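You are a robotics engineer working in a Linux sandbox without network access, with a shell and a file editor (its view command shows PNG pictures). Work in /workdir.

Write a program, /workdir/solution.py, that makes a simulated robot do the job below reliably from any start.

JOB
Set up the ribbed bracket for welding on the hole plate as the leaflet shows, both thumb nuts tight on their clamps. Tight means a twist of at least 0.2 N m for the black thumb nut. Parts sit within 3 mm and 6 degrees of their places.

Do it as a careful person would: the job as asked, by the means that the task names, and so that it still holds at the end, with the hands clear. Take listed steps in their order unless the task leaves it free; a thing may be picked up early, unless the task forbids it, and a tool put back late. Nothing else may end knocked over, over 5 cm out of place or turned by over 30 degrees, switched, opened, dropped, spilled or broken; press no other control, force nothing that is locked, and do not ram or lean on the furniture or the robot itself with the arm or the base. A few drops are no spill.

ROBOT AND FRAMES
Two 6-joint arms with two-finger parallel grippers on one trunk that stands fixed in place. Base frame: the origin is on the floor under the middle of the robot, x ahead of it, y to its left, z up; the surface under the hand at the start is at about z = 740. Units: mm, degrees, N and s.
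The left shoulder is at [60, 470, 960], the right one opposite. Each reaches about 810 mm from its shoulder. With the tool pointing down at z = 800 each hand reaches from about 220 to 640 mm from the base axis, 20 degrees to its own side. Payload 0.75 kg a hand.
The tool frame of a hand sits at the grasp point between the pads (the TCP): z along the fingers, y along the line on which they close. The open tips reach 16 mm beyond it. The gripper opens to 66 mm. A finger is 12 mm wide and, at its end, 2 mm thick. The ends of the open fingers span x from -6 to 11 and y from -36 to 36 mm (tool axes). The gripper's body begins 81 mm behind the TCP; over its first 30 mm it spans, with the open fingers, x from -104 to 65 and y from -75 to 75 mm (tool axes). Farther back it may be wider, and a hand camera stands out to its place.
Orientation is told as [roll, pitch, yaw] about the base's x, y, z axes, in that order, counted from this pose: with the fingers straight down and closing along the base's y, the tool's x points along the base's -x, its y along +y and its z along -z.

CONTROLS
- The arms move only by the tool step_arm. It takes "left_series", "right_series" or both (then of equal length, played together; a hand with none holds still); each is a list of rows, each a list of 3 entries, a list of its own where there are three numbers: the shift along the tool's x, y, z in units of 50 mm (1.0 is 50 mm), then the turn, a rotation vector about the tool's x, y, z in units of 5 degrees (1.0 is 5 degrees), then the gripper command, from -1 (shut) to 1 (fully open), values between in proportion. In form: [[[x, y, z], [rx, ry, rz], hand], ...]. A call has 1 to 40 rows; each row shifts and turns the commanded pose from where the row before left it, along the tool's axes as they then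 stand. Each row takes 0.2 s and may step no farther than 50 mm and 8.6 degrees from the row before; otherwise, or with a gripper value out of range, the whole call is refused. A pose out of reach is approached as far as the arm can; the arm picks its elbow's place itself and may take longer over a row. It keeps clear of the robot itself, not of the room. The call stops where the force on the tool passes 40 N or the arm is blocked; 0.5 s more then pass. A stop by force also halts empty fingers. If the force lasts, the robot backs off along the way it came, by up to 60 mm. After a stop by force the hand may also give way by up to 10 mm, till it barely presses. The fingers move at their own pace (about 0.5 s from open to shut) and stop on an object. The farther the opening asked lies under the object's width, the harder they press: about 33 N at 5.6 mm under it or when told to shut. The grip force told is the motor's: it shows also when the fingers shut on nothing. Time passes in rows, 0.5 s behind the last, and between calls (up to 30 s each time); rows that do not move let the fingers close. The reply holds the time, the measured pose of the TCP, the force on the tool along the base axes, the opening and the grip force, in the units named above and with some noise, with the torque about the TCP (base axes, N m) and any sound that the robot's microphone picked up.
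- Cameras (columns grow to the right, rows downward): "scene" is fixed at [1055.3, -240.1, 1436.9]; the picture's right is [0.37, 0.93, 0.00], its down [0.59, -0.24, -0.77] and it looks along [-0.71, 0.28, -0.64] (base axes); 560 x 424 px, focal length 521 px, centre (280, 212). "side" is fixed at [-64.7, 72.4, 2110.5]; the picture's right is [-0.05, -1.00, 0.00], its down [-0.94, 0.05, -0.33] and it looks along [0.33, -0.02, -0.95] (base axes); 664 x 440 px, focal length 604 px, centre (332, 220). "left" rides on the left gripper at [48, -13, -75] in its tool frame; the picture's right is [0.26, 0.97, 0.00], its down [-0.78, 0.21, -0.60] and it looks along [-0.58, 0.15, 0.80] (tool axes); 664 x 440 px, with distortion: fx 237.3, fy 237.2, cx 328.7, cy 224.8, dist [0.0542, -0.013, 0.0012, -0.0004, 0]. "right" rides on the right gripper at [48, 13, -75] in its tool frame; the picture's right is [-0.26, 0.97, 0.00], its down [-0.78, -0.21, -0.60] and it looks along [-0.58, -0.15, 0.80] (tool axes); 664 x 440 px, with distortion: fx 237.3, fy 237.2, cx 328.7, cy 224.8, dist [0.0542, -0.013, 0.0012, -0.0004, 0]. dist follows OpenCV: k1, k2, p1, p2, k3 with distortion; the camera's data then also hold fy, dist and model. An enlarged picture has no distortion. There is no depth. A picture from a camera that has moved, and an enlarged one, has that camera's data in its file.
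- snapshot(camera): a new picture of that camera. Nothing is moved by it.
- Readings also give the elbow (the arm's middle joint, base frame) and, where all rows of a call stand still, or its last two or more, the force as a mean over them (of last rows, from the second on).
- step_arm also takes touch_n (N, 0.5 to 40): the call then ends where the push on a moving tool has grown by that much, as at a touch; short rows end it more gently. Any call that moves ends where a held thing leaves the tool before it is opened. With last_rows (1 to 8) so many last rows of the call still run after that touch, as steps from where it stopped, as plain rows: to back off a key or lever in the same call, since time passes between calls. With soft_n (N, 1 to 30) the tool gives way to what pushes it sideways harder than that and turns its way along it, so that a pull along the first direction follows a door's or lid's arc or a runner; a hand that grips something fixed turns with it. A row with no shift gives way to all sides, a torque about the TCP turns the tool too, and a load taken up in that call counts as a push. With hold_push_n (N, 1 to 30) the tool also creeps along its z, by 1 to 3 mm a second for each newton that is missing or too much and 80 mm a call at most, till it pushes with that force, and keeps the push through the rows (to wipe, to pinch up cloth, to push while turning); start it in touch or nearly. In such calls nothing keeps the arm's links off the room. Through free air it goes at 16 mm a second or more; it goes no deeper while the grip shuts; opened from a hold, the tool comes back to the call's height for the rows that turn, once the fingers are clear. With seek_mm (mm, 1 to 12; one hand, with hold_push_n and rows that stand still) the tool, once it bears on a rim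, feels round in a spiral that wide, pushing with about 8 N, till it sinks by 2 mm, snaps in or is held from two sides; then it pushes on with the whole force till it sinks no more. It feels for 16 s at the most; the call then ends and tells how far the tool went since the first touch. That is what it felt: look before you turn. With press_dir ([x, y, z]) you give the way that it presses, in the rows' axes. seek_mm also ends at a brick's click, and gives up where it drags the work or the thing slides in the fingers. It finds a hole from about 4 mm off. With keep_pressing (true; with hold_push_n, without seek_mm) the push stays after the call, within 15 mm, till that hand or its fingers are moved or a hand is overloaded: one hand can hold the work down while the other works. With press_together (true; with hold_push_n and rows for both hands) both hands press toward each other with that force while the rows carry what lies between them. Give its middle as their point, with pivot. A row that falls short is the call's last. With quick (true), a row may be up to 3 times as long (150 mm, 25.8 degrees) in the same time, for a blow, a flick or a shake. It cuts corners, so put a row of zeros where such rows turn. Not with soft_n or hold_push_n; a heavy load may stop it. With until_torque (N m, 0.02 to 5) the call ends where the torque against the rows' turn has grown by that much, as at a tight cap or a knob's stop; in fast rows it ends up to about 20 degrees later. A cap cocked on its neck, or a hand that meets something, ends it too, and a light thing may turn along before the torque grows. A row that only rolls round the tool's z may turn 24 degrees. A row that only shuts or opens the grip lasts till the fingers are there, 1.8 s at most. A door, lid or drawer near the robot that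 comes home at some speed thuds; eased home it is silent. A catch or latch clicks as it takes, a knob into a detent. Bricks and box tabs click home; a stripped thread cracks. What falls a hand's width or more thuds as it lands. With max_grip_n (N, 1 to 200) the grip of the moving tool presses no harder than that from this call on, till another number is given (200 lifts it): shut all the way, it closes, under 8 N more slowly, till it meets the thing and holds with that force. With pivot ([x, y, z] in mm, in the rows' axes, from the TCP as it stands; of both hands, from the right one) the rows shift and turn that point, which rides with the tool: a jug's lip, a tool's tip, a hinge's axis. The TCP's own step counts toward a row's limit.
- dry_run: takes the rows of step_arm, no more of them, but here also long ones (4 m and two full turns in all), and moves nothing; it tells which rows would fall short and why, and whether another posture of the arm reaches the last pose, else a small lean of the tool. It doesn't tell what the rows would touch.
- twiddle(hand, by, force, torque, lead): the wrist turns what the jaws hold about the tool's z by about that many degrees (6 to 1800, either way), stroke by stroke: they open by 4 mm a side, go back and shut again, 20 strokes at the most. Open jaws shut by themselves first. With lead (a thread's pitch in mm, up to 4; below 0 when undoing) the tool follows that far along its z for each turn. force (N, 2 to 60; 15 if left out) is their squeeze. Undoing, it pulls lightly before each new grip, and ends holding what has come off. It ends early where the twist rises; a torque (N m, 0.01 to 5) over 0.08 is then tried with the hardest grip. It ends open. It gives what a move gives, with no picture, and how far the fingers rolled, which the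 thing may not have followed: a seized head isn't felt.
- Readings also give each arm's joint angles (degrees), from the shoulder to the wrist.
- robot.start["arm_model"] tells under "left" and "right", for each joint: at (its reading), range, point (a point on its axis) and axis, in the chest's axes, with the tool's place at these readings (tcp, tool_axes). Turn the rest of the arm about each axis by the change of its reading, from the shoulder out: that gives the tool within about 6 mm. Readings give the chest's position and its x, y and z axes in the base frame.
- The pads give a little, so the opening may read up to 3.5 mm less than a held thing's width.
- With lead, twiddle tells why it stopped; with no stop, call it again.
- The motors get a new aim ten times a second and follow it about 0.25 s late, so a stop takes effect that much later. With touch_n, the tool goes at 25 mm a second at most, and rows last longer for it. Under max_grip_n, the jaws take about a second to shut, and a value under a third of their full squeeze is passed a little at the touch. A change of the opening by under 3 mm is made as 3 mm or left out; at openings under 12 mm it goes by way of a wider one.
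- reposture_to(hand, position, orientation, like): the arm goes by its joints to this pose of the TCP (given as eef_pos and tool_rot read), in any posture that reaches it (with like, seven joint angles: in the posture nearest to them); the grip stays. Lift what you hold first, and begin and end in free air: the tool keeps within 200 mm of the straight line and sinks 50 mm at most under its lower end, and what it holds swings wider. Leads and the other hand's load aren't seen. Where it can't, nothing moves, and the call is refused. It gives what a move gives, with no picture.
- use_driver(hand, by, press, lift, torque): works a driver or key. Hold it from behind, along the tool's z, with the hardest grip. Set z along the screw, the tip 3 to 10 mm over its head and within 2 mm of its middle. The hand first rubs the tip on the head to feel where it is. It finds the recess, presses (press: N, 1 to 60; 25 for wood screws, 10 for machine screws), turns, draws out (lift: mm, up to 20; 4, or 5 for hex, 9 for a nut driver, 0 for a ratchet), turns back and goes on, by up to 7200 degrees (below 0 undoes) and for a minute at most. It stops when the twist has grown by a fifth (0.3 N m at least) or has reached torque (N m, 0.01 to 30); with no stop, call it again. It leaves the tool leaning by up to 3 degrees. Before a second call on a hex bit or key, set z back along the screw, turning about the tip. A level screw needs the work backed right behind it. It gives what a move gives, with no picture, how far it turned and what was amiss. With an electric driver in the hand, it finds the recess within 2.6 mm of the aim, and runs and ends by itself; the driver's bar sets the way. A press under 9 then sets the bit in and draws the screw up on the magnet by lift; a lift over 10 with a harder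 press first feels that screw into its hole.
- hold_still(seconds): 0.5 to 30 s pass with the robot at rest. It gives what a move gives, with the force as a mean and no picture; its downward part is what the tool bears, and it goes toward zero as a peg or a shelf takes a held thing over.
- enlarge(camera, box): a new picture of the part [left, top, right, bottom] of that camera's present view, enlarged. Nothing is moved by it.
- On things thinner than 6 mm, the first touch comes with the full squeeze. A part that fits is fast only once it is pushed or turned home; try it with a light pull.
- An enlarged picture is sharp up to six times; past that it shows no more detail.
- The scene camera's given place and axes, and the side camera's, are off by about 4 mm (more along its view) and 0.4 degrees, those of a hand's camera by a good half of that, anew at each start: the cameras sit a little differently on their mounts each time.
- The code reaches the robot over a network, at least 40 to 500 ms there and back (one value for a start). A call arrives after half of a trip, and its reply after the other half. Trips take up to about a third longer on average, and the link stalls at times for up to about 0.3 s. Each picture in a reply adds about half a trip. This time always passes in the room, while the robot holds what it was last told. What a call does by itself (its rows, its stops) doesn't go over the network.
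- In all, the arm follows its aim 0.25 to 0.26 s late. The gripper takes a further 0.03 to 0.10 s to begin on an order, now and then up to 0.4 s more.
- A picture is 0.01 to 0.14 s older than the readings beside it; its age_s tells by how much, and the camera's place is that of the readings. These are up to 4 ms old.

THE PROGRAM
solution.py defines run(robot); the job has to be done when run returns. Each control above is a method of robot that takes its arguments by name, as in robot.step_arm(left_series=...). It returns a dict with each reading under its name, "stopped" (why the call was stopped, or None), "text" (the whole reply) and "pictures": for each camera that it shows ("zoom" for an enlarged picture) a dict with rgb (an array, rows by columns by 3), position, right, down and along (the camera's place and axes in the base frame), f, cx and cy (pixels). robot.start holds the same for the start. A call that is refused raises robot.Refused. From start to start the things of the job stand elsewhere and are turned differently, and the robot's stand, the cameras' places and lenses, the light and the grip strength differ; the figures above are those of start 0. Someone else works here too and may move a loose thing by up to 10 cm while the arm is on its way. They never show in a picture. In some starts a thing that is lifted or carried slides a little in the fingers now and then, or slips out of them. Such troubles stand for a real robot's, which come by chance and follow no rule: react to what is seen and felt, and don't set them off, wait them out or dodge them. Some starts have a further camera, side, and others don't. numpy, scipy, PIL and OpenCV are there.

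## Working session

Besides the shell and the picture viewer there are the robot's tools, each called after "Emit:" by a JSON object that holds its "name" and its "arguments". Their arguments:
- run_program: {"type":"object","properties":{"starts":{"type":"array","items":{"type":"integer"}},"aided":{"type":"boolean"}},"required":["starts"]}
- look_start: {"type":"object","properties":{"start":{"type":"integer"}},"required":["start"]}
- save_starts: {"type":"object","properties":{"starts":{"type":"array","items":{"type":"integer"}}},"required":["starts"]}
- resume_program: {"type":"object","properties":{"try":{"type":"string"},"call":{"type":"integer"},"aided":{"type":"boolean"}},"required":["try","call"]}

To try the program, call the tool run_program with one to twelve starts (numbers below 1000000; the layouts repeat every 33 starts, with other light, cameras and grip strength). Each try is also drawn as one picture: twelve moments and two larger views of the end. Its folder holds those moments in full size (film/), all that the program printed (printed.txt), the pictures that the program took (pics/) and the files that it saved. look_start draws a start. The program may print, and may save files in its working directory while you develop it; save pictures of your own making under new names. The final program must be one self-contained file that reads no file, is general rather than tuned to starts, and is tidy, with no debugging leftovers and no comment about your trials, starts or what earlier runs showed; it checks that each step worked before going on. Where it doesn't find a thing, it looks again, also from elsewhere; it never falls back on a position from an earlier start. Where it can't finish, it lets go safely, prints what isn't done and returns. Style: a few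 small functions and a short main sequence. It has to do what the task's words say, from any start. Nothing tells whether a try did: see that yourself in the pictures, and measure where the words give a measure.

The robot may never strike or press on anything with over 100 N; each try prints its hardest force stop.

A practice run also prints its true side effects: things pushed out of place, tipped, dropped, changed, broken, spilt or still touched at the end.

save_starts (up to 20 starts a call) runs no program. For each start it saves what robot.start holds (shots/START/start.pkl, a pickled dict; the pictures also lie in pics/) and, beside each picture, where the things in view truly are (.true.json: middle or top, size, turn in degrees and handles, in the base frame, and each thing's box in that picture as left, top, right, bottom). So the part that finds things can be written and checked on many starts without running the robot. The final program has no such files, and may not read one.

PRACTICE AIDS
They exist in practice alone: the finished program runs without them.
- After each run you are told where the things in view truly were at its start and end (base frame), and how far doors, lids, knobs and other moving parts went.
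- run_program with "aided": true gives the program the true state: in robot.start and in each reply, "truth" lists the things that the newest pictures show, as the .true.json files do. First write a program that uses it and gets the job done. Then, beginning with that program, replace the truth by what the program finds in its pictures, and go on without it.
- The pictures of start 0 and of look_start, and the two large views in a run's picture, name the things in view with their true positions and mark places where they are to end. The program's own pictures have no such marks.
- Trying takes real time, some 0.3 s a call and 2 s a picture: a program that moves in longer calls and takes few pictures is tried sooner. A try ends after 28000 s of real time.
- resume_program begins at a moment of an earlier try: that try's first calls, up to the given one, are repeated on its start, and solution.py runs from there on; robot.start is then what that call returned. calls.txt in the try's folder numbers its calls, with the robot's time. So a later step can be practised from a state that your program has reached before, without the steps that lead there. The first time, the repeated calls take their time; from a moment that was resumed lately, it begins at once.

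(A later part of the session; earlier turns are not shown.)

```bash
cd /workdir; cat src/a_geometry.py src/b_things.py
```

```text
"""Sets up the ribbed bracket on the hole plate, as the leaflet shows.

Things are found by laying edge models of them on camera pictures. All poses are 4 x 4 matrices in the station's
frame: origin in the middle of the hole plate's top, x away from the robot, y along the plate, z up; mm and degrees.
"""
import copy
import itertools
from contextlib import suppress

import cv2
import numpy as np
from numpy.linalg import inv, norm
from scipy.spatial import ConvexHull, cKDTree
from scipy.spatial.transform import Rotation

# ---------------------------------------------------------------- poses

UP = np.array([0.0, 0.0, 1.0])
SAME = np.eye(4)


def rot(vector):
    return Rotation.from_rotvec(np.radians(vector)).as_matrix()


def rotvec(matrix):
    return np.degrees(Rotation.from_matrix(matrix).as_rotvec())


def frame(axes=np.eye(3), origin=(0, 0, 0)):
    pose = np.eye(4)
    pose[:3, :3], pose[:3, 3] = axes, origin
    return pose


def shift(*offset):
    return frame(origin=offset)


def turn(axis, degrees):
    """A turn about axis 0, 1 or 2; an array of angles gives an array of turns."""
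    radians, i, j = np.radians(degrees), (axis + 1) % 3, (axis + 2) % 3
    pose = np.tile(SAME, (*np.shape(radians), 1, 1))
    pose[..., i, i] = pose[..., j, j] = np.cos(radians)
    pose[..., j, i], pose[..., i, j] = np.sin(radians), -np.sin(radians)
    return pose


def apply(pose, points):
    """The points moved by a pose, or by each of an array of poses."""
    origin = pose[..., None, :3, 3] if pose.ndim > 2 else pose[:3, 3]
    return np.asarray(points, float) @ np.swapaxes(pose[..., :3, :3], -1, -2) + origin


def unit(vectors):
    return vectors / np.maximum(norm(vectors, axis=-1, keepdims=True), 1e-9)


def motion(step, about=np.zeros(3)):
    """The motion of a step (shift, rotation vector) that turns about the given point."""
    return frame(rot(step[3:]), about + step[:3]) @ shift(*-about)


def gap(start, end):
    """The step (shift, rotation vector) that leads from one pose to another."""
    return np.r_[end[:3, 3] - start[:3, 3], rotvec(end[:3, :3] @ start[:3, :3].T)]


def angle(a, b):
    return np.degrees(np.arccos(np.clip((a * b).sum(-1), -1, 1)))


def ramp(value, start, full):
    """0 up to start, 1 at full, and growing on from there."""
    return np.maximum((value - start) / (full - start), 0)


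def doubt(shifts, turns, axes=SAME):
    """A spread: one column for each way in which a pose may be off by one sigma, along and about the given axes."""
    return np.kron(np.eye(2), axes[:3, :3]) * np.r_[np.broadcast_to(shifts, 3), np.broadcast_to(turns, 3)]


# ---------------------------------------------------------------- shapes

def outline(length, width, radius=0.0, x=0.0, y=0.0):
    """A rectangle with rounded corners, anticlockwise."""
    steps = np.linspace(0, 90, 7) if radius else [45]
    return np.array([(x + sx * (length / 2 - radius) + radius * np.cos(np.radians(90 * k + a)),
                      y + sy * (width / 2 - radius) + radius * np.sin(np.radians(90 * k + a)))
                     for k, (sx, sy) in enumerate([(1, 1), (-1, 1), (-1, -1), (1, -1)]) for a in steps])


def circle(diameter, x=0.0, y=0.0):
    a = np.linspace(0, 2 * np.pi, 40, endpoint=False)
    return np.c_[x + diameter / 2 * np.cos(a), y + diameter / 2 * np.sin(a)]


def side_normals(loop):
    along = unit(np.roll(loop, -1, 0) - loop)
    return np.c_[along[:, 1], -along[:, 0], np.zeros(len(loop))]


def inset(loop, by):
    after = side_normals(loop)[:, :2]
    before = np.roll(after, 1, 0)
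    return loop - by * (after + before) / (1 + (after * before).sum(1, keepdims=True))


class Slab:
    """Loops (points, lower chamfer, upper chamfer) extruded from z0 to z1; all but the first are holes."""
    CELL, RIM = 0.2, 8.0

    def __init__(self, loops, z0, z1, place=SAME):
        self.loops = [(p if i == 0 else p[::-1], lo, hi) for i, (p, lo, hi) in enumerate(loops)]
        self.z0, self.z1, self.place = z0, z1, place
        self.low, self.high = np.r_[loops[0][0].min(0), z0], np.r_[loops[0][0].max(0), z1]
        self.fields = [self.field([inset(p, (lo, 0, hi)[k]) for p, lo, hi in self.loops]) for k in range(3)]

    def field(self, loops):
        size = np.ceil((self.high - self.low + 2 * self.RIM)[:2] / self.CELL).astype(int) + 1
        solid = np.zeros(size[::-1], np.uint8)
        corners = [np.round((p - self.low[:2] + self.RIM) / self.CELL * 16).astype(np.int32) for p in loops]
        cv2.fillPoly(solid, corners, 1, shift=4)
        return (cv2.distanceTransform(1 - solid, cv2.DIST_L2, 5) - cv2.distanceTransform(solid, cv2.DIST_L2, 5)) * self.CELL

    def distance(self, points):
        """Signed distance of points given in the slab's own frame."""
        flat = points[..., :2] - self.low[:2] + self.RIM
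        near = np.clip(flat, 0, (np.array(self.fields[0].shape[::-1]) - 1) * self.CELL)
        col, row = np.moveaxis(np.round(near / self.CELL).astype(int), -1, 0)
        lower, middle, upper = (f[row, col] for f in self.fields)
        under, over = self.z0 - points[..., 2], points[..., 2] - self.z1
        return np.maximum.reduce([middle + norm(flat - near, axis=-1), under, over,
                                  (lower + under) * 0.707, (upper + over) * 0.707])

    def hides(self, points, eye):
        """Which of the points it hides from the eye (both in its own frame)."""
        rays = eye - points + 1e-9
        a, b = (self.low - points) / rays, (self.high - points) / rays
        enter, leave = np.minimum(a, b).max(1).clip(0), np.maximum(a, b).min(1).clip(None, 1)
        hidden = enter < leave
        share = enter[hidden, None] + (leave - enter)[hidden, None] * np.linspace(0.12, 0.995, 14) ** 2
        hidden[hidden] = (self.distance(points[hidden, None] + share[..., None] * rays[hidden, None]) < -0.05).any(1)
        return hidden

    def solid(self):
        """Points that fill it, 2 mm apart at most."""
        axes = [np.linspace(lo + 0.2, hi - 0.2, int((hi - lo) / 2) + 2) for lo, hi in zip(self.low, self.high)]
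        points = np.stack(np.meshgrid(*axes), -1).reshape(-1, 3)
        return apply(self.place, points[self.distance(points) < 0.4])

    def edges(self, spacing):
        """Samples of its edges, as rows of: point, tangent, the two faces' normals, 1 for a crease."""
        rows = []
        for loop, lo, hi in self.loops:
            walls = side_normals(loop)
            for z, chamfer, cap in ((self.z0, lo, -UP), (self.z1, hi, UP)):
                caps, bevels = np.tile(cap, (len(loop), 1)), unit(walls + cap)
                rims = [(0, 0, walls, caps)] if not chamfer else [(chamfer, 0, bevels, caps), (0, chamfer, walls, bevels)]
                for inward, back, first, second in rims:
                    rows.append(rim_samples(inset(loop, inward), z - cap[2] * back, first, second, spacing))
            height = self.z1 - hi - self.z0 - lo
            count = max(1, round(height / spacing))
            for z in self.z0 + lo + height * (np.arange(count) + 0.5) / count:
                before = np.roll(walls, 1, 0)
                rows.append(np.c_[loop, np.full(len(loop), z), np.tile(UP, (len(loop), 1)), walls, before,
                                  (walls * before).sum(1) < 0.85])
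        rows = np.vstack(rows)
        axes = [rows[:, k:k + 3] @ self.place[:3, :3].T for k in (3, 6, 9)]
        return np.c_[apply(self.place, rows[:, :3]), *axes, rows[:, 12]]


def rim_samples(loop, z, first, second, spacing):
    sides = np.roll(loop, -1, 0) - loop
    lengths = norm(sides, axis=1)
    ends = np.cumsum(lengths)
    count = max(12, round(ends[-1] / spacing))
    at = (np.arange(count) + 0.37) * ends[-1] / count
    k = np.searchsorted(ends, at)
    points = loop[k] + unit(sides[k]) * (at - ends[k] + lengths[k])[:, None]
    return np.c_[points, np.full(count, z), unit(sides[k]), np.zeros(count), first[k], second[k], np.ones(count)]


class Shape:
    """A rigid body made of slabs."""

    def __init__(self, *slabs, spacing=1.2):
        self.slabs = slabs
        self.edges = np.vstack([slab.edges(spacing) for slab in slabs])
        self.solid = np.vstack([slab.solid() for slab in slabs])
        self.corners = self.edges[ConvexHull(self.edges[:, :3]).vertices, :3]
        self.middle = self.solid.mean(0)
        self.radius = norm(self.corners - self.middle, axis=1).max()

    def distance(self, points):
        return np.min([slab.distance(apply(inv(slab.place), points)) for slab in self.slabs], axis=0)

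    def hides(self, pose, points, eye):
        backs = [inv(pose @ slab.place) for slab in self.slabs]
        return np.any([slab.hides(apply(b, points), apply(b, eye)) for slab, b in zip(self.slabs, backs)], axis=0)


def hull_points(corners, spacing):
    """Points that cover the surface of the corners' convex hull."""
    points = [corners]
    for a, b, c in corners[ConvexHull(corners).simplices]:
        count = int(norm([a - b, b - c, c - a], axis=1).max() / spacing) + 1
        shares = np.array([(i, j) for i in range(count + 1) for j in range(count + 1 - i)]) / count
        points.append(a + shares @ [b - a, c - a])
    points = np.vstack(points)
    return points[np.unique(np.round(points / spacing), axis=0, return_index=True)[1]]


# ---------------------------------------------------------------- the gripper (tool axes)

TIP = np.array([3.0, 0.0, 16.0])
OPEN = 66.0
FINGER = [(16, -2, 8, 0, 3), (-15, -13.5, 14.5, 3, 16.5), (-34, -21, 19, 4.8, 22), (-43, -26, 28, 5.7, 24),
          (-53, -30, 29, 6.5, 25), (-72, -25, 22, 7, 26)]  # sections: z, x from, x to, y from, y to
BODY = [([(-26, -72), (24, -72), (32, -94), (32, -101), (-36, -101), (-36, -94)], 76),
        ([(-40, -100), (-104, -92), (-116, -118), (-74, -139), (-40, -133)], 25),
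        ([(20, -86), (46, -75), (57, -69), (66, -84), (52, -93), (20, -93)], 22),
        ([(-36, -101), (20, -101), (38, -135), (38, -200), (-30, -200)], 32)]  # outlines in x and z, half widths
FINGER_BLOCKS = [(np.array([(x, side * y, z) for z, *span in pair for x in span[:2] for y in span[2:]], float), side)
                 for pair in zip(FINGER, FINGER[1:]) for side in (-1, 1)]
BLOCKS = FINGER_BLOCKS + [(np.array([(x, y, z) for x, z in loop for y in (-half, half)], float), 0) for loop, half in BODY]
SKIN = np.vstack([np.c_[points, np.full(len(points), side)] for corners, side in BLOCKS
                  for points in [hull_points(corners, np.interp(corners[:, 2].max(), [-100, -30, 16], [18, 10, 4]))]])
SKIN_ROOM = np.minimum((TIP[2] - SKIN[:, 2]) * 0.06, 6)


def gripper_skin(opening):
    """Points on the gripper at an opening, or at each of an array of openings."""
    return SKIN[:, :3] + np.multiply.outer(opening, np.outer(SKIN[:, 3], [0, 0.5, 0]))


HULL = gripper_skin(OPEN)[ConvexHull(gripper_skin(OPEN)).vertices]


class Fingertips:
    """The edges of the open fingertips that the hand's own camera sees; it can be fitted like a Shape."""

    def __init__(self):
        lines = [((7.8, 0, 16), (-1.6, 0, 16), 12), ((-1.6, 0, 16), (-21.9, 5.6, -40), 50), ((7.8, 3.1, 16), (14.2, 16.4, -15), 30)]
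        rows = []
        for side, (start, end, count) in itertools.product((-1, 1), lines):
            start, end = ((np.array(p) + [0, OPEN / 2, 0]) * [1, side, 1] for p in (start, end))
            rows += [np.r_[start + share * (end - start), unit(end - start), UP, -UP, 1] for share in np.linspace(0.08, 0.92, count)]
        self.edges = np.array(rows)

    def hides(self, pose, points, eye):
        return np.zeros(len(points), bool)


# ---------------------------------------------------------------- the station and the parts

TABLE = -25.0
ACROSS = turn(2, 90)
ON_EDGE = turn(0, 90)
DOWN = turn(1, 180)
STUD_HEIGHT = 28.6

HOLE_PLATE = Shape(Slab([(outline(140, 290, 5), 0, 0)] + [(circle(16.3, x, y), 0, 1.05) for x in (-50, 0, 50)
                                                          for y in range(-125, 126, 50) if x or abs(y) < 100], TABLE, 0),
                   *(Slab([(circle(8, 0, y), 0, 1.1)], 0, STUD_HEIGHT) for y in (-125, 125)), spacing=2)
RACK_SLOTS = {"web": [shift(-20, 290, -15.5) @ ACROSS], "rib": [shift(58, 290 + y, -20) for y in (-66, -22, 22, 66)]}
FURNITURE = [(25, 290, 150, 200, 5), (-20, 290, 14, 112, 24), *((58, 290 + y, 58, 14, 22) for y in (-66, -22, 22, 66)),
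             (-140, 220, 44, 220, 10), (-150, 35.5, 93, 19, 10), (-15, -265, 300, 16, 10), (-15, -355, 300, 16, 10)]  # x, y, sizes
TABLE_AREA = np.array([(-250, -560), (290, 560)])


def plate_shape(length, thickness, hole, hole_at, slotted):
    holes = [(circle(hole, x), 0.75, 0.75) for x in (-hole_at, hole_at)]
    slots = [(outline(20.4, 4.4, 0, x), 0.75, 0.75) for x in (-32, 32) if slotted]
    return Shape(Slab([(outline(length, 56, 5), 0, 0), *holes, *slots], 0, thickness), spacing=1.6)


def sheet_shape(half):
    """An upright sheet, 4 mm thick, from the right half of its outline."""
    half = np.array(half, float)
    return Shape(Slab([(np.vstack([half, half[::-1] * [-1, 1]]), 0.15, 0.15)], -1.95, 1.95, ON_EDGE))


def web_shape():
    tab = [(22, 0), (22, -3.5), (23, -4.5), (41, -4.5), (42, -3.5), (42, 0)]
    slot = [(3.7, 50), (2.3, 48.6), (2.3, 24.7), (-2.3, 24.7), (-2.3, 48.6), (-3.7, 50)]
    return sheet_shape([*tab, (62, 0), (62, 50), *((48 + x, z) for x, z in slot), *((x, 50 - z) for x, z in tab[::-1]),
                        *((16 + x, z) for x, z in slot)])


class Grasp:
    """A way to hold a part: the tool's pose in the part's frame, the width held and what speaks against it."""

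    def __init__(self, point, closing, pitch, depth, width, cost, slack=13):
        self.pose = shift(*point) @ closing @ turn(1, pitch) @ DOWN @ shift(*(depth * UP - TIP))
        self.point, self.width, self.cost = np.array(point, float), width, cost
        self.opening = min(width + slack, OPEN)

    def slipped(self, pose):
        """The same grasp with the tool in another pose on the part."""
        grasp = copy.copy(self)
        grasp.pose = pose
        return grasp


def pinches(point, width, depth=3.0, closing=SAME, cost=0.0, pitches=range(-180, 180, 10)):
    """Grasps that close along the y of the closing axes, leaning about that line by each of the pitches."""
    return [Grasp(point, closing, pitch, depth, width, cost) for pitch in pitches]


def nips(top, width, closing=SAME):
    """Shallow, leaning grasps at a part's top, for where the fingers have no room to get further down."""
    return [Grasp(top + higher * UP, closing, side * pitch, 4.5, width, 3 + higher, 9)
            for higher in (-2.5, 0, 2) for side in (-1, 1) for pitch in range(25, 56, 5)]


def edge_pinches(point, width, thickness, closing=SAME, cost=0.0):
    """Grasps across a plate from the z side of the closing axes, the fingertips level with its far face or past it."""
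    return [Grasp(point, closing, pitch, (thickness / 2 + past - 5 * abs(np.sin(lean))) / np.cos(lean), width, cost + shallow)
            for pitch in range(-55, 56, 5) for lean in [np.radians(pitch)] for past, shallow in ((-0.6, 3), (3, 0.5), (5.5, 0))]


class Kind:
    """What is known of a kind of part.

    turns: its symmetries; rests: the attitudes in which it can lie, the usual one first; entry: the height over its
    place at which it meets its mate; play: the sideways error allowed there; drop: how far it may slide down by itself;
    holes: the middles of the holes in its upper face.
    """

    def __init__(self, name, shape, mass, tint, turns, rests, grasps, entry, play, drop=0.0, holes=()):
        self.name, self.shape, self.mass, self.tint, self.turns = name, shape, mass, tint, np.array(turns)
        self.entry, self.play, self.drop, self.holes = entry, play, drop, np.array(holes, float)
        self.rests = [shift(*-apply(rest, shape.middle)[:2], -apply(rest, shape.corners)[:, 2].min()) @ rest for rest in rests]
        self.height = apply(self.rests[0], shape.corners)[:, 2].max()
        self.grasps = [grasp for grasp in grasps if self.admits(grasp)]

    def admits(self, grasp):
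        skin = apply(grasp.pose, gripper_skin(grasp.width + 3))
        return (self.shape.distance(skin) > 0.3 + SKIN_ROOM * (SKIN[:, 3] == 0)).all()


def plate_kind(name, length, thickness, hole, hole_at, mass, tint, entry, play, drop):
    grasps = [grasp for x in (0, -7, 7, -14, 14, -24, 24)
              for grasp in edge_pinches((x, 0, thickness / 2), 56, thickness, cost=(x / 12) ** 2)]
    return Kind(name, plate_shape(length, thickness, hole, hole_at, tint == "steel"), mass, tint, HALF_TURNS, [SAME], grasps,
                entry, play, drop, holes=[(x, 0, thickness) for x in (-hole_at, hole_at)])


def sheet_grasps(places, spans):
    """Grasps by the faces at the given places, and by the edges (closing axes, width) for a sheet that lies flat."""
    faces = [grasp for x, z in places for grasp in pinches((x, 0, z), 4, 5, cost=abs(x) / 30, pitches=range(-90, 91, 5))]
    return faces + [grasp for closing, width in spans for side in (0, 180)
                    for grasp in edge_pinches((0, 0, 25), width, 4, ON_EDGE @ turn(0, side) @ closing, cost=3)[::3]]


def round_grasps(diameter, middle, top):
    return pinches((0, 0, middle), diameter, 3, pitches=range(-180, 180, 5)) + nips(top * UP, diameter)


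def clamp_grasps():
    """Grasps across the strap clamp's width, length and thickness."""
    return (pinches((6, 0, 15.5), 24, 3) + pinches((6, 0, 15.5), 24, 3, turn(2, 180)) + nips(np.array([6, 0, 21]), 24)
            + [grasp for closing in (ACROSS, inv(ACROSS)) for z in (15, 17.5) for grasp in pinches((8.5, 0, z), 55, 2, closing, 3)]
            + [grasp for side in (90, -90) for grasp in pinches((10, 0, 15), 12, 3, turn(0, side), cost=3)])


HALF_TURNS = turn(2, [0, 180])
SPINS = turn(2, np.arange(0, 360, 15))
LYING, UPTURNED = turn(1, 90), turn(1, 180)
FLAT = [turn(0, 90)]

PIN = Kind("locating pin", Shape(Slab([(circle(16), 1.5, 1.5)], 0, 52)), 0.08, "brass",
           [*SPINS, *(shift(0, 0, 52) @ UPTURNED @ SPINS)], [SAME, LYING], pinches((0, 0, 40), 16, 4), 25, 1.4, drop=4)
COPPER = plate_kind("copper plate", 200, 4, 16.5, 75, 0.39, "orange", 27, 1.4, 6)
FOOT = plate_kind("foot plate", 200, 5, 16.5, 75, 0.41, "steel", 23, 1.4, 6)
TOP = plate_kind("top plate", 150, 6, 12.5, 59, 0.37, "steel", 4.5, 0.8, 0)
CLAMP = Kind("strap clamp", Shape(Slab([(outline(55, 24, 3, 8.5), 0, 0), (circle(8.5), 0.6, 0.6)], 9, 21),
                                  Slab([(outline(8.5, 22, 0, -14.5), 0, 0)], 0, 9)), 0.1, "orange",
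             [SAME], [turn(1, 11), turn(0, 90), turn(0, -90), UPTURNED, turn(1, -90)],
             clamp_grasps(), STUD_HEIGHT - 9, 1.1, holes=[(0, 0, 21)])
NUT = Kind("thumb nut", Shape(Slab([(circle(27.4), 0, 0), (circle(8.4), 0, 0.5)], 5, 16),
                              Slab([(circle(18), 0, 0), (circle(8.4), 0.5, 0)], 0, 5)), 0.04, "black",
           SPINS, [SAME, UPTURNED, LYING], round_grasps(27.4, 11, 16), STUD_HEIGHT - 21, 0.8, holes=[(0, 0, 16)])
WEB = Kind("web", web_shape(), 0.19, "steel", HALF_TURNS, FLAT,
           sheet_grasps([(0, 35), (-30, 37), (30, 37)], [(SAME, 50)]), 4.5, 0.8)
RIB = Kind("rib", sheet_shape([(2.3, 25.3), (2.3, 1.4), (3.7, 0), (27, 0), (27, 50)]), 0.08, "steel", HALF_TURNS,
           FLAT, sheet_grasps([(0, 39), (-13, 39), (13, 39)], [(SAME, 50), (ACROSS, 54), (inv(ACROSS), 54)]), 50, 1.0)
BOSS = Kind("weld boss", Shape(Slab([(circle(22), 0, 0.8), (circle(8), 0, 0.6)], 0, 14),
                               Slab([(circle(12), 1.2, 0), (circle(8), 0.3, 0)], -6, 0)), 0.04, "steel",
            SPINS, [SAME, LYING, UPTURNED], round_grasps(22, 8, 14), 6, 1.0, holes=[(0, 0, 14)])

LEAFLET = [(PIN, [shift(0, y, TABLE) for y in (-75, 75)]),
           (COPPER, [ACROSS]),
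           (FOOT, [shift(0, 0, 4) @ ACROSS]),
           (CLAMP, [shift(0, -125, 0) @ ACROSS, shift(0, 125, 0) @ inv(ACROSS)]),
           (NUT, [shift(0, y, 21) for y in (-125, 125)]),
           (WEB, [shift(0, 0, 9) @ ACROSS]),
           (RIB, [shift(0, y, 9) for y in (-48, -16, 16, 48)]),
           (TOP, [shift(0, 0, 59) @ ACROSS]),
           (BOSS, [shift(0, y, 65) for y in (-59, 59)])]


class Part:
    """One part: its pose (None while it is lost), the pose that it was lost from, and the place that it is fitted in."""

    def __init__(self, kind):
        self.kind, self.failures, self.tight = kind, 0, False
        self.pose = self.last_pose = self.place = None

    def lose(self):
        self.pose, self.last_pose = None, self.pose

    @property
    def body(self):
        return self.kind.shape, self.pose

    @property
    def middle(self):
        return apply(self.pose, self.kind.shape.middle)


class Mishap(Exception):
    """A step did not go as planned."""


class Halt(Mishap):
    """The robot has stopped a move."""
```

```bash
cd /workdir; cat src/d_arm.py
```

```text
# ---------------------------------------------------------------- the arms

UPPER_ARM, FOREARM = 305.8, 300.0
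AXES, LINKS = (2, 1, 1, 0, 1, 0), (0, 0, UPPER_ARM, FOREARM, 0, 0)
HAND = frame([[0, 0, 1], [0, 1, 0], [-1, 0, 0]], (199.8, 0, 0))
JOINT_LOW, JOINT_HIGH = np.array([-110, -150, 19, -135, 11, -162]), np.array([110, -10.5, 152, 135, 119, 162])
JOINT_EASE = np.array([10, 10, 40, 50, 22, 30])
PARKED = np.array([0.0, -100, 105, 0, 85, 0])
MASSES = [(1, 200, 0.8), (2, 170, 0.7), (5, 80, 0.8)]  # link, mm along it, kg
BALLS = np.array([(1, x, 0, 0, 55) for x in range(60, 310, 60)] + [(2, x, 0, 0, 42) for x in range(50, 301, 50)]
                 + [(6, 0, 0, -2, 37), (6, 0, 0, -150, 48), (6, -75, 0, -112, 46)]
                 + [(6, 0, y, z, 42) for y in (-36, 36) for z in (-48, -90)])  # link, place on it, radius
SAG = np.array([0, 0.15, 0.135, 0.9, 0.5, 0])  # degrees per N m of the arm's own weight
GIVE = np.array([1.3, 0.28, 0.15, 1.0, 1.0, 5.5])  # degrees per N m of load
FRICTION = np.array([0.14, 0.15, 0.33, 0.12, 0.13, 0.07])  # degrees by which a joint trails
FRICTION_RISE = np.array([0, 0.09, 0, 0, 0, 0])  # more of them per N m
FLEX = np.array([0, 0.1, 0.1, 0, 0, 0])  # degrees per N m that the readings do not show
MODEL_DOUBT = np.r_[8, 8, 8, 0.15, 0.15, 0.6, [2.0] * 6, 0, 0.05, 0.08, 0.15, 0.15, 0, 2, 2, 2, 0.4, 0.4, 0.4]
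LOCAL_DOUBT = np.r_[[0.4] * 3, [0.12] * 3]


def chain(q):
    """The frames of the six joints and of the tool, from the shoulder."""
    frames = [SAME]
    for axis, link, degrees in zip(AXES, LINKS, np.moveaxis(q, -1, 0)):
        frames.append(frames[-1] @ shift(link, 0, 0) @ turn(axis, degrees))
    return np.stack([*frames[1:], frames[-1] @ HAND], -3)


def joints_for(tool):
    """The inverse of chain; out of reach the elbow comes out straight."""
    wrist = tool @ inv(HAND)
    x, y, z = np.moveaxis(wrist[..., :3, 3], -1, 0)
    reach = np.sqrt(x * x + y * y + z * z).clip(10, UPPER_ARM + FOREARM - 0.01)
    lift = np.arctan2(z, np.hypot(x, y)) + np.arccos((UPPER_ARM ** 2 + reach ** 2 - FOREARM ** 2) / (2 * UPPER_ARM * reach))
    bend = np.arccos((reach ** 2 - UPPER_ARM ** 2 - FOREARM ** 2) / (2 * UPPER_ARM * FOREARM))
    waist = np.arctan2(y, x)
    m = turn(1, np.degrees(lift - bend)) @ turn(2, -np.degrees(waist)) @ wrist
    return np.degrees(np.stack([waist, -lift, bend, np.arctan2(m[..., 1, 0], -m[..., 2, 0]),
                                np.arccos(m[..., 0, 0].clip(-1, 1)), np.arctan2(m[..., 0, 1], m[..., 0, 2])], -1))


def torques(q, load):
    """Gravity's torques on the joints in N m: of the arm's own weight, and of a load in kg at the tool."""
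    frames = chain(q)
    levers = np.stack([np.cross(UP, frames[..., k, :3, axis]) for k, axis in enumerate(AXES)], -2) * -0.00981

    def weight_at(link, along):
        point = frames[..., link, :3, 3] + along * frames[..., link, :3, 0]
        return ((point[..., None, :] - frames[..., :6, :3, 3]) * levers).sum(-1) * (np.arange(6) <= link)
    return sum(kg * weight_at(link, along) for link, along, kg in MASSES), load * weight_at(6, 0)


def strain(q):
    """How awkward a posture is: 0 at ease, endless beyond the joints' useful range."""
    room = np.minimum(q - JOINT_LOW, JOINT_HIGH - q)
    return np.where((room < 0).any(-1), np.inf, 3 * (ramp(-room, -JOINT_EASE, 0) ** 2).sum(-1))


def within_range(q):
    """Postures cut back to the joints' range; an arm that is too straight keeps its aim."""
    missing = (JOINT_LOW[2] - 2 - q[..., 2:3]).clip(0)
    return (q + missing * [0, -0.5, 1, 0, -0.5, 0]).clip(JOINT_LOW - 2, JOINT_HIGH + 2)


def stairs(start, path, straight):
    """A path in pieces such that, where the elbow is straighter than given, it waits while the shoulder rises.

    If it bent at the same time, the friction of the two joints would read as a blow on the tool.
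    """
    steps = np.diff(path, axis=0, prepend=[start])
    hard, pieces = (steps[:, 1] < -0.01) & (steps[:, 2] > 0.01) & (path[:, 2] < straight), []
    for rows in np.split(np.arange(len(path)), np.flatnonzero(np.diff(hard)) + 1):
        piece, before = path[rows], path[rows[0]] - steps[rows[0]]
        if hard[rows[0]]:
            pieces.append(piece + np.outer(piece[:, 2] - before[2], [0, 0, -1, 0, np.cos(np.radians(before[3])), 0]))
            piece = paced(np.array([pieces[-1][-1], piece[-1]]), 20)
        pieces.append(piece)
    return pieces


def paced(path, pace):
    """A path of the joints cut into rows of at most pace mm, with a gentle start and stop."""
    tools = chain(path)[:, 6]
    steps = inv(tools[:-1]) @ tools[1:]
    rows = np.maximum(norm(steps[:, :3, 3], axis=1) / pace, norm(rotvec(steps[:, :3, :3]), axis=1) / 7.5)
    lengths = np.r_[0, np.cumsum(rows + 1e-9)]
    count = min(int(lengths[-1]) + 3, int(3 * lengths[-1]) + 1)
    speeds = np.minimum(np.minimum(np.arange(count), np.arange(count)[::-1]) + 1, 3)
    return np.stack([np.interp(np.cumsum(speeds) / speeds.sum() * lengths[-1], lengths, joint) for joint in path.T], 1)


def between(start, end, shares):
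    step = gap(start, end)
    return np.array([frame(rot(share * step[3:]) @ start[:3, :3], start[:3, 3] + share * step[:3]) for share in shares])


class Arm:
    """One arm: a model of where its tool truly is, and a controller that allows for its sag and friction."""

    def __init__(self, robot, name):
        self.robot, self.name, self.side = robot, name, 1 if name == "left" else -1
        self.shoulder = shift(60, 470 * self.side, 960)
        self.base = shift(-500, 0, -765)
        self.command = self.part = self.grasp = self.hold = self.first_hold = self.other = None
        self.errors, self.covariance = np.zeros(30), np.diag(np.r_[MODEL_DOUBT, LOCAL_DOUBT] ** 2)
        self.trim, self.opening, self.load = np.zeros(6), OPEN, 0.0
        self.read(robot.start)
        self.checked_at, self.in_step = self.q, False
        self.mount = self.told_mount = inv(self.reading) @ camera_pose(robot.start["pictures"][name])

    def call(self, control, **arguments):
        """Use one of the robot's controls and take both arms' readings from the reply."""
        try:
            reply = getattr(self.robot, control)(**arguments)
        except self.robot.Refused as refusal:
            raise Mishap(f"the {self.name} arm refused a move: {refusal}")
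        self.read(reply)
        self.other.read(reply)
        short = "out of reach" in reply["text"]
        if reply["stopped"] or short:
            self.command = self.shoulder @ chain(self.q - SAG * torques(self.q, 0)[0])[6]
            self.trim, self.in_step = np.zeros(6), False
        for arm in (self, self.other):
            if arm.part and arm.width < arm.grasp.width / 2 - 0.5:
                part = arm.forget_part()
                part.lose()
                raise Mishap(f"the {part.kind.name} slipped out of the fingers")
        if short:
            raise Mishap(f"the {self.name} arm cannot reach there")
        if reply["stopped"]:
            raise Halt(f"the {self.name} arm was stopped: {reply['stopped']}")

    def take_part(self, part, hold):
        self.part, self.hold, self.first_hold = part, hold, hold

    def forget_part(self):
        """Note that the held part is now on its own, where the hand has it."""
        part, self.part, self.load = self.part, None, 0.0
        part.pose = self.pose @ self.hold
        return part

    def read(self, reply):
        axes = Rotation.from_euler("xyz", reply[self.name + "_tool_rot"], degrees=True).as_matrix()
        self.reading = frame(axes, reply[self.name + "_eef_pos"]) @ DOWN
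        self.q = joints_for(inv(self.shoulder) @ self.reading)
        self.width, self.force = reply[self.name + "_gripper_width"], np.array(reply[self.name + "_contact_force"])
        self.twist = reply[self.name + "_torque"][2]

    def bends(self, q, errors):
        return errors[6:12] + (FLEX + errors[12:18]) * sum(torques(q, self.load))

    def frames(self, q, errors=None):
        """Where the joints and the tool truly are at these readings."""
        errors = self.errors if errors is None else errors
        frames = motion(errors[:6]) @ self.base @ self.shoulder @ chain(q + self.bends(q, errors))
        frames[..., 6, :, :] = frames[..., 6, :, :] @ motion(errors[18:24] + errors[24:])
        return frames

    @property
    def pose(self):
        return self.frames(self.q)[6]

    def solve(self, tool):
        """The readings at which the tool truly has this pose."""
        errors = self.errors
        true = joints_for(inv(motion(errors[:6]) @ self.base @ self.shoulder) @ tool @ inv(motion(errors[18:24] + errors[24:])))
        q = true - self.bends(true - errors[6:12], errors)
        return np.where(true[..., 2:3] < 5, true, q)

    def balls(self, q):
        """Centres and radii of balls that cover the arm and what it holds."""
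        held = apply(self.hold, thinned(self.part.kind.shape.corners, 16)) if self.part else []
        balls = np.vstack([BALLS, *((6, *point, 12) for point in held)])
        frames = self.frames(q)[..., balls[:, 0].astype(int), :3, :]
        return (frames @ np.c_[balls[:, 1:4], np.ones(len(balls))][..., None])[..., 0], balls[:, 4]

    def blocks(self):
        """Sets of corners that cover the gripper and the forearm."""
        pose, cube = self.pose, 36 * np.array(list(itertools.product((-1, 1), repeat=3)))
        return ([apply(pose, corners + [0, side * self.width / 2, 0]) for corners, side in BLOCKS]
                + [centre + cube for centre in self.balls(self.q)[0][:11]])

    def picture(self, points):
        return picture_of(self.robot, self.name, self.pose @ self.mount, points)

    def find_fingertips(self):
        """Learn how the camera truly sits on the hand, from its own open fingertips."""
        tips = Fingertips()
        view = View(self.picture(apply(self.pose, tips.edges[:, :3] * 1.2)), self.told_mount)
        found = fit(view, [(tips, SAME)], self.told_mount[:3, 3], doubt(2.5, 0.25))
        note("fingertips", self.name, found, view, [(tips, SAME)])  #D
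        self.mount = inv(found.motion) @ self.told_mount
        return found.score > 0.6

    def sighting(self, errors, camera):
        """The step by which the world would seem moved, seen from the camera's pose, if the model had these errors."""
        return gap(SAME, camera @ inv(self.frames(self.q, errors)[6] @ self.mount))

    def sighting_rates(self, errors, camera):
        here = self.sighting(errors, camera)
        return np.array([self.sighting(errors + nudge, camera) - here for nudge in np.eye(30) * 0.01]).T / 0.01

    def register(self, view, bodies, others=(), least=0.4):
        """Fit the known bodies in the view; if they are there, correct the view's pose and the arm's model."""
        fade = np.r_[np.ones(24), [np.exp(-norm(self.q - self.checked_at) / 25)] * 6]
        start, covariance = self.errors * fade, self.covariance * np.outer(fade, fade)
        covariance[24:, 24:] += np.diag(LOCAL_DOUBT ** 2 * (1.1 - fade[24:] ** 2))
        rates = self.sighting_rates(start, view.pose)
        spread = 1.5 * np.linalg.cholesky(rates @ covariance @ rates.T)
        found = fit(view, bodies, np.zeros(3), spread, others)
        note("register", self.name, found, view, bodies, others)  #D
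        if found.score < least or found.count < 60:
            return False
        errors, noise = start, spread @ inv(found.weight) @ spread.T
        for _ in range(3):
            rates = self.sighting_rates(errors, view.pose)
            gain = covariance @ rates.T @ inv(rates @ covariance @ rates.T + noise)
            errors = start + gain @ (spread @ found.step - self.sighting(errors, view.pose) + rates @ (errors - start))
        self.errors, self.covariance, self.checked_at = errors, covariance - gain @ rates @ covariance, self.q
        view.pose = inv(found.motion) @ view.pose
        return True

    def reposture(self, q):
        """Go to a posture through free air; after that the commanded pose is known, unless the move was stopped."""
        self.command, self.trim, self.in_step = self.shoulder @ chain(self.neutral(q))[6], np.zeros(6), True
        angles = Rotation.from_matrix((self.command @ DOWN)[:3, :3]).as_euler("xyz", degrees=True)
        like = np.insert(q * [-self.side, 1, 1, -self.side, 1, -self.side] + [0, 78.8, 11.2, 0, 0, 0], 2, 0)
        with suppress(Halt):
            self.call("reposture_to", hand=self.name, position=self.command[:3, 3].tolist(), orientation=angles.tolist(), like=like.tolist())

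    def neutral(self, q, press=0.0):
        """The order that balances the arm at q, pressing down with so many newtons."""
        own, load = torques(q, self.load - press / 9.81)
        return q - SAG * own - GIVE * load

    def order(self, aims):
        """Send the arm through these joint orders, a row each."""
        rows, grip = [], float(2 * self.opening / OPEN - 1)
        for aim in self.shoulder @ chain(np.array(aims))[:, 6]:
            aim = motion(self.trim, aim[:3, 3]) @ aim
            step = gap(SAME, inv(self.command) @ aim)
            for pose in between(self.command, aim, np.linspace(0, 1, int(max(norm(step[:3]) / 49, norm(step[3:]) / 8.5)) + 2)[1:]):
                step, self.command = gap(SAME, inv(self.command) @ pose), pose
                rows.append([(step[:3] / 50).tolist(), (step[3:] / 5).tolist(), grip])
        for first in range(0, len(rows), 40):
            self.call("step_arm", **{self.name + "_series": rows[first:first + 40]})

    def stirred(self, path):
        """For each joint, how surely it has to move to follow a path."""
        return np.tanh((abs(path - self.q).max(0) / 0.1) ** 3)

    def lead(self, path, press=0.0):
        """Lead the joints along a path, ahead of them by their friction."""
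        ways = np.tanh(np.diff(path, axis=0, prepend=[self.q]) / 0.02)
        ways[-1] = np.tanh((path[-1] - (path[-4] if len(path) > 3 else self.q)) / 0.02)
        friction = FRICTION + FRICTION_RISE * abs(sum(torques(path, self.load)))
        aims = self.neutral(path, press) + friction * ways * self.stirred(path)
        self.order([*aims, aims[-1]])

    def learn(self, aim, stirred):
        """Trim later orders by a share of what the joints that moved through free air have missed their aim by."""
        miss = (aim - self.q).clip(-2, 2)
        step = (miss - (0.6 if self.in_step else 0.3) * miss.clip(-1, 1)) * stirred
        self.trim = self.trim + gap(*chain(np.array([self.q, self.q + step]))[:, 6])

    def follow(self, path, free=True):
        """Go along a path of the joints, more gently after a stop; in free air, learn from where they land."""
        before = self.q  #D
        stirred = self.stirred(path)
        for stops in range(4):
            try:
                for piece in stairs(self.q, path, 44 + 15 * stops):
                    self.lead(piece)
                break
            except Halt:
                if stops == 3:
                    raise
                path = paced(np.vstack([self.q, path[norm(path - self.q, axis=1).argmin():]]), 15 - 5 * stops)
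        trace(self, before, path, free)  #D
        if free:
            self.learn(path[-1], stirred)

    def line(self, start, end):
        return self.solve(between(start, end, np.linspace(0, 1, 12)))

    def move(self, tool, pace=30.0, free=True):
        """Move the tool in a straight line."""
        path = self.line(self.pose, tool)
        if abs(path - path.clip(JOINT_LOW, JOINT_HIGH)).max() > 6:
            raise Mishap(f"the {self.name} arm cannot reach there")
        self.follow(paced(path, pace), free)

    def settle(self, tool, points, sideways, upward, free=True):
        """Nudge the tool till the points on it are that near their places; tells the miss as a share of that."""
        for tries_left in (3, 2, 1, 0):
            misses = abs(apply(tool, points) - apply(self.pose, points))
            miss = max(norm(misses[:, :2], axis=1).max() / sideways, misses[:, 2].max() / upward)
            note("settle", self.name, tries_left, miss, gap(self.pose, tool))  #D
            if miss < 1 or not tries_left:
                return miss
            self.move(tool, 10, free)

    def relax(self):
        """Stay, with no more push on the joints than bears the arm and its load."""
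        self.order([self.neutral(self.q)])

    def grip(self, opening):
        """Set the opening, and wait till the fingers are there or have met something."""
        self.opening, before = opening, self.width
        for _ in range(3):
            with suppress(Halt):
                if abs(self.width - opening) > 2:
                    self.call("step_arm", **{self.name + "_series": [[[0, 0, 0], [0, 0, 0], float(2 * opening / OPEN - 1)]]})
                if abs(self.width - before) > 1:
                    return
```

```bash
cd /workdir; cat src/e_cell.py src/f_find.py
```

```text
# ---------------------------------------------------------------- the work cell: room, ways and viewpoints

SIGHT = unit(np.array([-0.3, 0, 1]))  # a ray of the hand's camera that passes well clear of the fingers
ATTITUDES = (turn(2, np.arange(0, 360, 15))[:, None, None] @ turn(1, np.arange(1, 82, 10))[:, None]
             @ turn(2, np.arange(0, 360, 30)) @ DOWN).reshape(-1, 4, 4)
ROBOT_STAND = [(0, 0, 368, 2000, 835), (60, 470, 270, 260, 870), (60, -470, 270, 260, 870)]  # base frame: x, y, sizes, top
BULGES = [np.array([0, -lift - 0.55 * pull, 0.5 * lift + pull, 0, 0.5 * lift - 0.45 * pull, 0])
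          for lift in (0, 10, 22) for pull in (0, 15, 40)]


class Relief:
    """The heights of all that stands on the table, on a grid of 1 mm; loose things may reach up to the floor anywhere."""
    LOW, SIZE, MARGINS = np.array([-460, -620]), np.array([800, 1240]), (0, 2, 4, 7, 12)

    def __init__(self, bodies, base, floor):
        heights = np.full(self.SIZE, TABLE, np.float32)
        stand = [(*apply(base, (x, y, 0))[:2], length, width, top + base[2, 3] - TABLE) for x, y, length, width, top in ROBOT_STAND]
        for x, y, length, width, height in FURNITURE + stand:
            (x0, x1), (y0, y1) = self.index(outline(length, width, 0, x, y)[[2, 0]])
            heights[x0:x1 + 1, y0:y1 + 1] = TABLE + height
        for shape, pose in bodies:
            points = apply(pose, shape.solid)
            np.maximum.at(heights, self.index(points), points[:, 2] + 0.2)
        self.levels = [cv2.morphologyEx(heights, cv2.MORPH_CLOSE, np.ones((3, 3)))]
        for grow in np.diff(self.MARGINS):
            self.levels.append(cv2.dilate(self.levels[-1], cv2.getStructuringElement(cv2.MORPH_ELLIPSE, (2 * grow + 1,) * 2)))
        self.wide = np.maximum(cv2.dilate(heights, np.ones((81, 81))), floor)

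    def index(self, points):
        return tuple(np.moveaxis((points[..., :2] - self.LOW + 0.5).clip(0, self.SIZE - 1).astype(int), -1, 0))

    def height(self, points, level=0):
        return self.levels[level][self.index(points)]

    def room(self, points):
        """How far each point is from the nearest thing, up to 12 mm; below zero inside one."""
        index, inner = self.index(points), (-np.inf, *self.MARGINS)
        return np.min([np.maximum(points[..., 2] - level[index], least + 0.9) for level, least in zip(self.levels, inner)], 0).clip(None, 12)

    def too_low(self, centres, radii):
        """By how much balls must rise to pass safely over everything."""
        return (self.wide[self.index(centres)] + radii + 3 - centres[..., 2]).max(-1).clip(0)


def into_leaflet(centres, radii=0.0):
    """How deep balls reach into the space where the leaflet may lean."""
    x, y, z = np.moveaxis(centres, -1, 0)
    return (np.min([(x - 160) * 0.866 - (z - TABLE) * 0.5, 300 - abs(y), 260 - z], 0) + radii).max(-1).clip(0)


class Cell:
    """The two arms and all that is known of the parts."""

    def __init__(self, robot):
        self.robot, self.arms = robot, [Arm(robot, "left"), Arm(robot, "right")]
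        self.arms[0].other, self.arms[1].other = self.arms[::-1]
        self.parts = [Part(kind) for kind, places in LEAFLET for _ in places]
        self.phantoms = {}

    def lying(self, *but):
        """The parts that are known to lie or stand somewhere."""
        return [part for part in self.parts if part.pose is not None and part not in (*but, *(arm.part for arm in self.arms))]

    def fixture(self, *but):
        return [(HOLE_PLATE, SAME)] + [part.body for part in self.lying(*but) if part.place is not None]

    def bodies(self, *but):
        return [(HOLE_PLATE, SAME)] + [part.body for part in self.lying(*but)]

    def relief(self, *but, also=()):
        floor = TABLE + max((part.kind.height for part in self.parts if part.place is None), default=0)
        return Relief([*self.bodies(*but), *also], motion(self.arms[0].errors[:6]) @ self.arms[0].base, floor)

    def too_near(self, arm, q):
        """By how much postures of an arm come too near the other arm."""
        (centres, radii), (others, other_radii) = arm.balls(q), arm.other.balls(arm.other.q)
        return (radii[:, None] + other_radii + 20 - norm(centres[..., None, :] - others, axis=-1)).max((-1, -2)).clip(0)

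    def way(self, arm, tool):
        """Paths up, across and down to a pose of the tool, no higher over things than need be."""
        relief, shares = self.relief(), np.linspace(0, 1, 41)[:, None]
        arcs = within_range(arm.q + shares * (arm.solve(tool) - arm.q) + np.sin(np.pi * shares) * np.array(BULGES)[:, None])
        balls = arm.balls(arcs)
        too_low = relief.too_low(*balls)
        best = np.argmin((too_low / 200 + into_leaflet(*balls) + self.too_near(arm, arcs)).sum(1) + norm(BULGES, axis=1))
        tools = arm.frames(arcs[best])[:, 6]
        along = np.r_[0, np.cumsum(norm(np.diff(tools[:, :3, 3], axis=0), axis=1))]
        tools[:, 2, 3] += (too_low[best] - 0.6 * abs(along - along[:, None])).max(1)
        return [within_range(path) for path in (arm.line(arm.pose, tools[0]), arm.solve(tools), arm.line(tools[-1], tool))]

    def rise(self, arm):
        """Lift a hand clear of everything, and make sure of its commanded pose."""
        rise = self.way(arm, arm.pose)[0]
        arm.follow(paced(rise, 15), free=False)
        if not arm.in_step:
            arm.reposture(rise[-1])

    def travel(self, arm, tool, polite=False):
        """Bring the tool to a pose; the other arm is parked first, unless this one is to be polite."""
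        if not polite:
            self.park(arm.other)
        if not arm.in_step:
            self.rise(arm)
        arm.follow(np.vstack([paced(path, 45 if arm.part is None else 30) for path in self.way(arm, tool)]))

    def park(self, arm):
        if abs(arm.q - PARKED).max() > 3:
            self.travel(arm, arm.frames(PARKED)[6], polite=True)

    def viewpoint(self, arm, target, distances, dislike):
        """A pose of the tool from which its camera sees the target, or None; dislike(rays, postures) ranks them."""
        tools, rays = np.repeat(ATTITUDES, len(distances), 0), np.repeat(ATTITUDES[:, :3, :3] @ SIGHT, len(distances), 0)
        further = np.tile(distances, len(ATTITUDES))
        tools[:, :3, 3] = target - tools[:, :3, :3] @ arm.mount[:3, 3] - further[:, None] * rays
        q = arm.solve(tools)
        cost = strain(q) + dislike(rays, q) + abs(further - distances[0]) / 60 + abs(q - arm.q).max(1) / 60
        best = np.argsort(cost)[:min(np.isfinite(cost).sum(), 600)]
        balls = arm.balls(q[best])
        clear = self.relief().too_low(*balls) + into_leaflet(balls[0], balls[1] + 15) + self.too_near(arm, q[best]) == 0
        return tools[best[clear][0]] if clear.any() else None

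    def look(self, arm, points):
        """A view of the points from where the hand is."""
        picture = arm.picture(points)
        return View(picture, arm.pose @ arm.mount, arm.blocks()[:len(FINGER_BLOCKS)] + arm.other.blocks())

    def go_and_look(self, arm, points, distances, dislike):
        self.park(arm.other)
        tool = self.viewpoint(arm, points.mean(0), distances, dislike)
        if tool is None:
            return None
        try:
            self.travel(arm, tool)
        except Mishap:
            self.rise(arm)
            return None
        return self.look(arm, points)


def looking_down(rays, q):
    return angle(rays, -UP) / 10


def looking_along(way, roll=None):
    return lambda rays, q: angle(rays, unit(np.array(way))) / 8 + (0 if roll is None else abs(q[:, 5] - roll) / 20)


# ---------------------------------------------------------------- finding the station and learning the arms

def station_views(cell, area):
    """Views in the base frame and how far off they may be: from the fixed cameras first, then from the hands."""
    for camera in ("scene", "side"):
        if camera in cell.robot.start["pictures"]:
            pose = camera_pose(cell.robot.start["pictures"][camera])
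            yield View(picture_of(cell.robot, camera, pose, area), pose), doubt(6, (0.5, 0.5, 3))
    for arm in cell.arms:
        view = cell.go_and_look(arm, apply(arm.base, area), (420, 480), looking_down)
        cell.park(arm)
        if view:
            view.pose = inv(arm.base) @ view.pose
            yield view, doubt(15, 3)


def find_station(cell):
    """Find the hole plate roughly, and so the station's frame."""
    spots = grid((380, -220), (660, 180), 8, 765)
    for view, spread in station_views(cell, np.c_[outline(420, 690, 0, 520, -20), [765] * 4]):
        guesses = [pose for _, pose in sweep(view, HOLE_PLATE, turn(2, np.arange(-12, 13, 4)), spots, 8)[:4]]
        found, guess = max(((fit(view, [(HOLE_PLATE, g)], g[:3, 3], spread), g) for g in guesses), key=lambda pair: pair[0].score)
        note("station", "", found, view, [(HOLE_PLATE, guess)])  #D
        if found.score > 0.42:
            pose = found.motion @ guess
            for arm in cell.arms:
                arm.base = inv(shift(*pose[:3, 3]) @ turn(2, rotvec(pose[:3, :3])[2]))
            return
    raise Mishap("the hole plate was not found")


def calibrate(cell, arm):
    """Learn the arm's errors by looking at the hole plate from several sides."""
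    side, seen = -arm.side, 0
    looks = [((0.2, 0.2 * side, -1), None, 300), ((0.3, 0.3 * side, -1), 80 * side, 240), ((0.4, side, -0.7), None, 330),
             ((1, 0.1 * side, -0.8), -70 * side, 260), ((0.1, 0.5 * side, -1), -150 * side, 230),
             ((0.5, 0.5 * side, -1), None, 200), ((0.3, 0, -1), None, 380), ((0, 0.6 * side, -1), None, 380)]
    for way, roll, distance in looks:
        distances = (distance, distance + 60, distance + 120) if seen else (360, 420)
        view = cell.go_and_look(arm, HOLE_PLATE.corners * (1.05 if seen else 1.3), distances, looking_along(way, roll))
        seen += bool(view and arm.register(view, cell.fixture()))
        if seen == 6:
            break
    if seen < 3:
        raise Mishap(f"the {arm.name} hand's camera does not make out the hole plate")


def wake_up(cell):
    for arm in cell.arms:
        arm.reposture(PARKED)
        arm.grip(OPEN)
        for waist in (10, 20, -10, 0):
            if arm.find_fingertips():
                break
            arm.reposture(PARKED + [waist * arm.side, 0, 0, 0, -waist, 0])
    find_station(cell)


def survey_views(cell, arm):
    """Views from above that cover the arm's half of the table."""
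    for x, y in SURVEY_SPOTS:
        view = cell.go_and_look(arm, np.c_[outline(210, 290, 0, x, y * arm.side), [TABLE] * 4], (330, 400, 480), looking_down)
        if view:
            yield view


# ---------------------------------------------------------------- finding the parts

SURVEY_SPOTS = ((-170, 100), (-170, 340), (-20, 250), (30, 400), (170, 320), (140, 100))


def has_tint(colours, tint):
    red, green, blue = np.moveaxis(np.log(colours + 8), -1, 0)
    warm, yellow = red - green, green - blue
    grey = warm + yellow < 0.2
    return {"brass": yellow - warm > 0.2, "orange": (warm > 0.3) | (green > 5.35) & (yellow > 0.06),
            "steel": grey & (green > 4.0), "black": grey & (green < 5.0)}[tint]


def spins_freely(kind, pose):
    return len(kind.turns) > 2 and abs(pose[2, 2]) > 0.95


def resting_doubt(kind, pose, sideways):
    """How far a part that was seen to rest in a pose may be from it."""
    upright = spins_freely(kind, pose) or kind.name in RACK_SLOTS and pose[2, 2] > 0.95
    turns = (0.6, 0.6, 0.01 if spins_freely(kind, pose) else 1.5) if upright else (4, 4, 1.5 * sideways)
    return doubt((sideways, sideways, 1.5 if upright else 1 + kind.shape.radius / 25), turns)


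def guesses(view, kind, relief, area, apart):
    """The most likely poses of a kind of part in a view; with apart, only where it stands out by its colour."""
    small = kind.shape.radius < 50
    spots = grid(*area, 3 if small else 6)
    heights = relief.height(spots, 1)
    spots[:, 2] = heights if small else np.maximum(heights - 4, TABLE + 6)
    spots, found = spots[view.sees(spots) & ((heights < TABLE + 12) | (not apart))], []

    def tinted(centres, diameter):
        return has_tint(view.colours(centres[:, None] + np.c_[circle(diameter)[::5], np.zeros(8)]), kind.tint).sum(1)
    for rest in kind.rests:
        middle = apply(rest, kind.shape.middle)
        likely = spots[tinted(spots + middle, 12 if small else 40) >= 5]
        if apart:
            likely = likely[tinted(likely + middle, 2 * kind.shape.radius + 10 if small else 110) <= (3 if small else 6)]
        yaws = [0] if spins_freely(kind, rest) else np.arange(0, 360, 15) if small else np.arange(0, 180, 7.5)
        found += [(score, pose, view) for score, pose in sweep(view, kind.shape, turn(2, yaws) @ rest, likely, 3 if small else 6)[:4]]
    return found


def stands_out(view, kind, pose):
    """From 0 to 1: how well the part's colour fills its outline, and ends there."""
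    inside, middle = apply(pose, thinned(kind.shape.solid, 80)), apply(pose, kind.shape.middle)
    rim = apply(pose, kind.shape.corners)
    rim = rim[cv2.convexHull(view.pixels(rim).astype(np.float32), returnPoints=False)[:, 0]]
    outward = unit(np.cross(np.cross(middle - view.pose[:3, 3], rim - middle), middle - view.pose[:3, 3]))
    filled, spilled = (has_tint(view.colours(p[view.sees(p)]), kind.tint).sum() / max(view.sees(p).sum(), 1) for p in (inside, rim + 4 * outward))
    return min(filled / 0.8, 1) * (1 - 0.6 * spilled)


def judge(views, kind, pose, others):
    """How well the views that show a part confirm it in a pose, and that pose as they see it."""
    middle, body = apply(pose, kind.shape.middle), [(kind.shape, pose)]
    showing = [view for view in views if view.sees(apply(pose, thinned(kind.shape.solid, 80))).mean() > 0.55]
    fits = [fit(view, body, middle, doubt(2, 0.3), others) for view in showing]
    weights = [min(f.count, 150) for f in fits]
    if sum(weights) < 25:
        return 0, pose
    scores = [f.score * (0.4 + 0.6 * stands_out(view, kind, f.motion @ pose)) for f, view in zip(fits, showing)]
    return np.average(scores, weights=weights), fused(fits).motion @ pose


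def overlaps(kind, pose, bodies):
    inside = apply(pose, thinned(kind.shape.solid, 200))
    return any((shape.distance(apply(inv(there), inside)) < 0).mean() > 0.15 for shape, there in bodies)


def identify(cell, kind, views, area, apart, hints=()):
    """Give the lost parts of a kind the poses at which the views show such parts; hints are poses worth a try."""
    lost = sorted((part for part in cell.parts if part.kind is kind and part.pose is None), key=lambda part: part.failures)
    if not lost:
        return
    poses, known = [*RACK_SLOTS.get(kind.name, []), *hints], cell.bodies() + cell.phantoms.get(kind, [])
    if not (kind.name in RACK_SLOTS and apart):
        relief = cell.relief()
        ranked = sorted((guess for view in views for guess in guesses(view, kind, relief, area, apart)), key=lambda guess: -guess[0])
        ranked = [guess for guess in ranked if not overlaps(kind, guess[1], known)][:10 + 6 * len(lost)]
        fits = [(fit(view, [(kind.shape, pose)], apply(pose, kind.shape.middle), resting_doubt(kind, pose, 3.5)), pose) for _, pose, view in ranked]
        poses = poses + [f.motion @ pose for f, pose in sorted(fits, key=lambda pair: -pair[0].score)[:4 + 4 * len(lost)] if f.score > 0.35]
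    for score, pose in sorted((judge(views, kind, pose, cell.bodies()) for pose in poses), key=lambda option: -option[0]):
        note("option", kind.name, score, apply(pose, kind.shape.middle), pose[:3, 2])  #D
        least = 0.25 if kind.name in RACK_SLOTS and pose[2, 2] > 0.95 else 0.42 if apart else 0.3
        if lost and score > least and not overlaps(kind, pose, cell.bodies() + cell.phantoms.get(kind, [])):
            lost.pop().pose = pose
```

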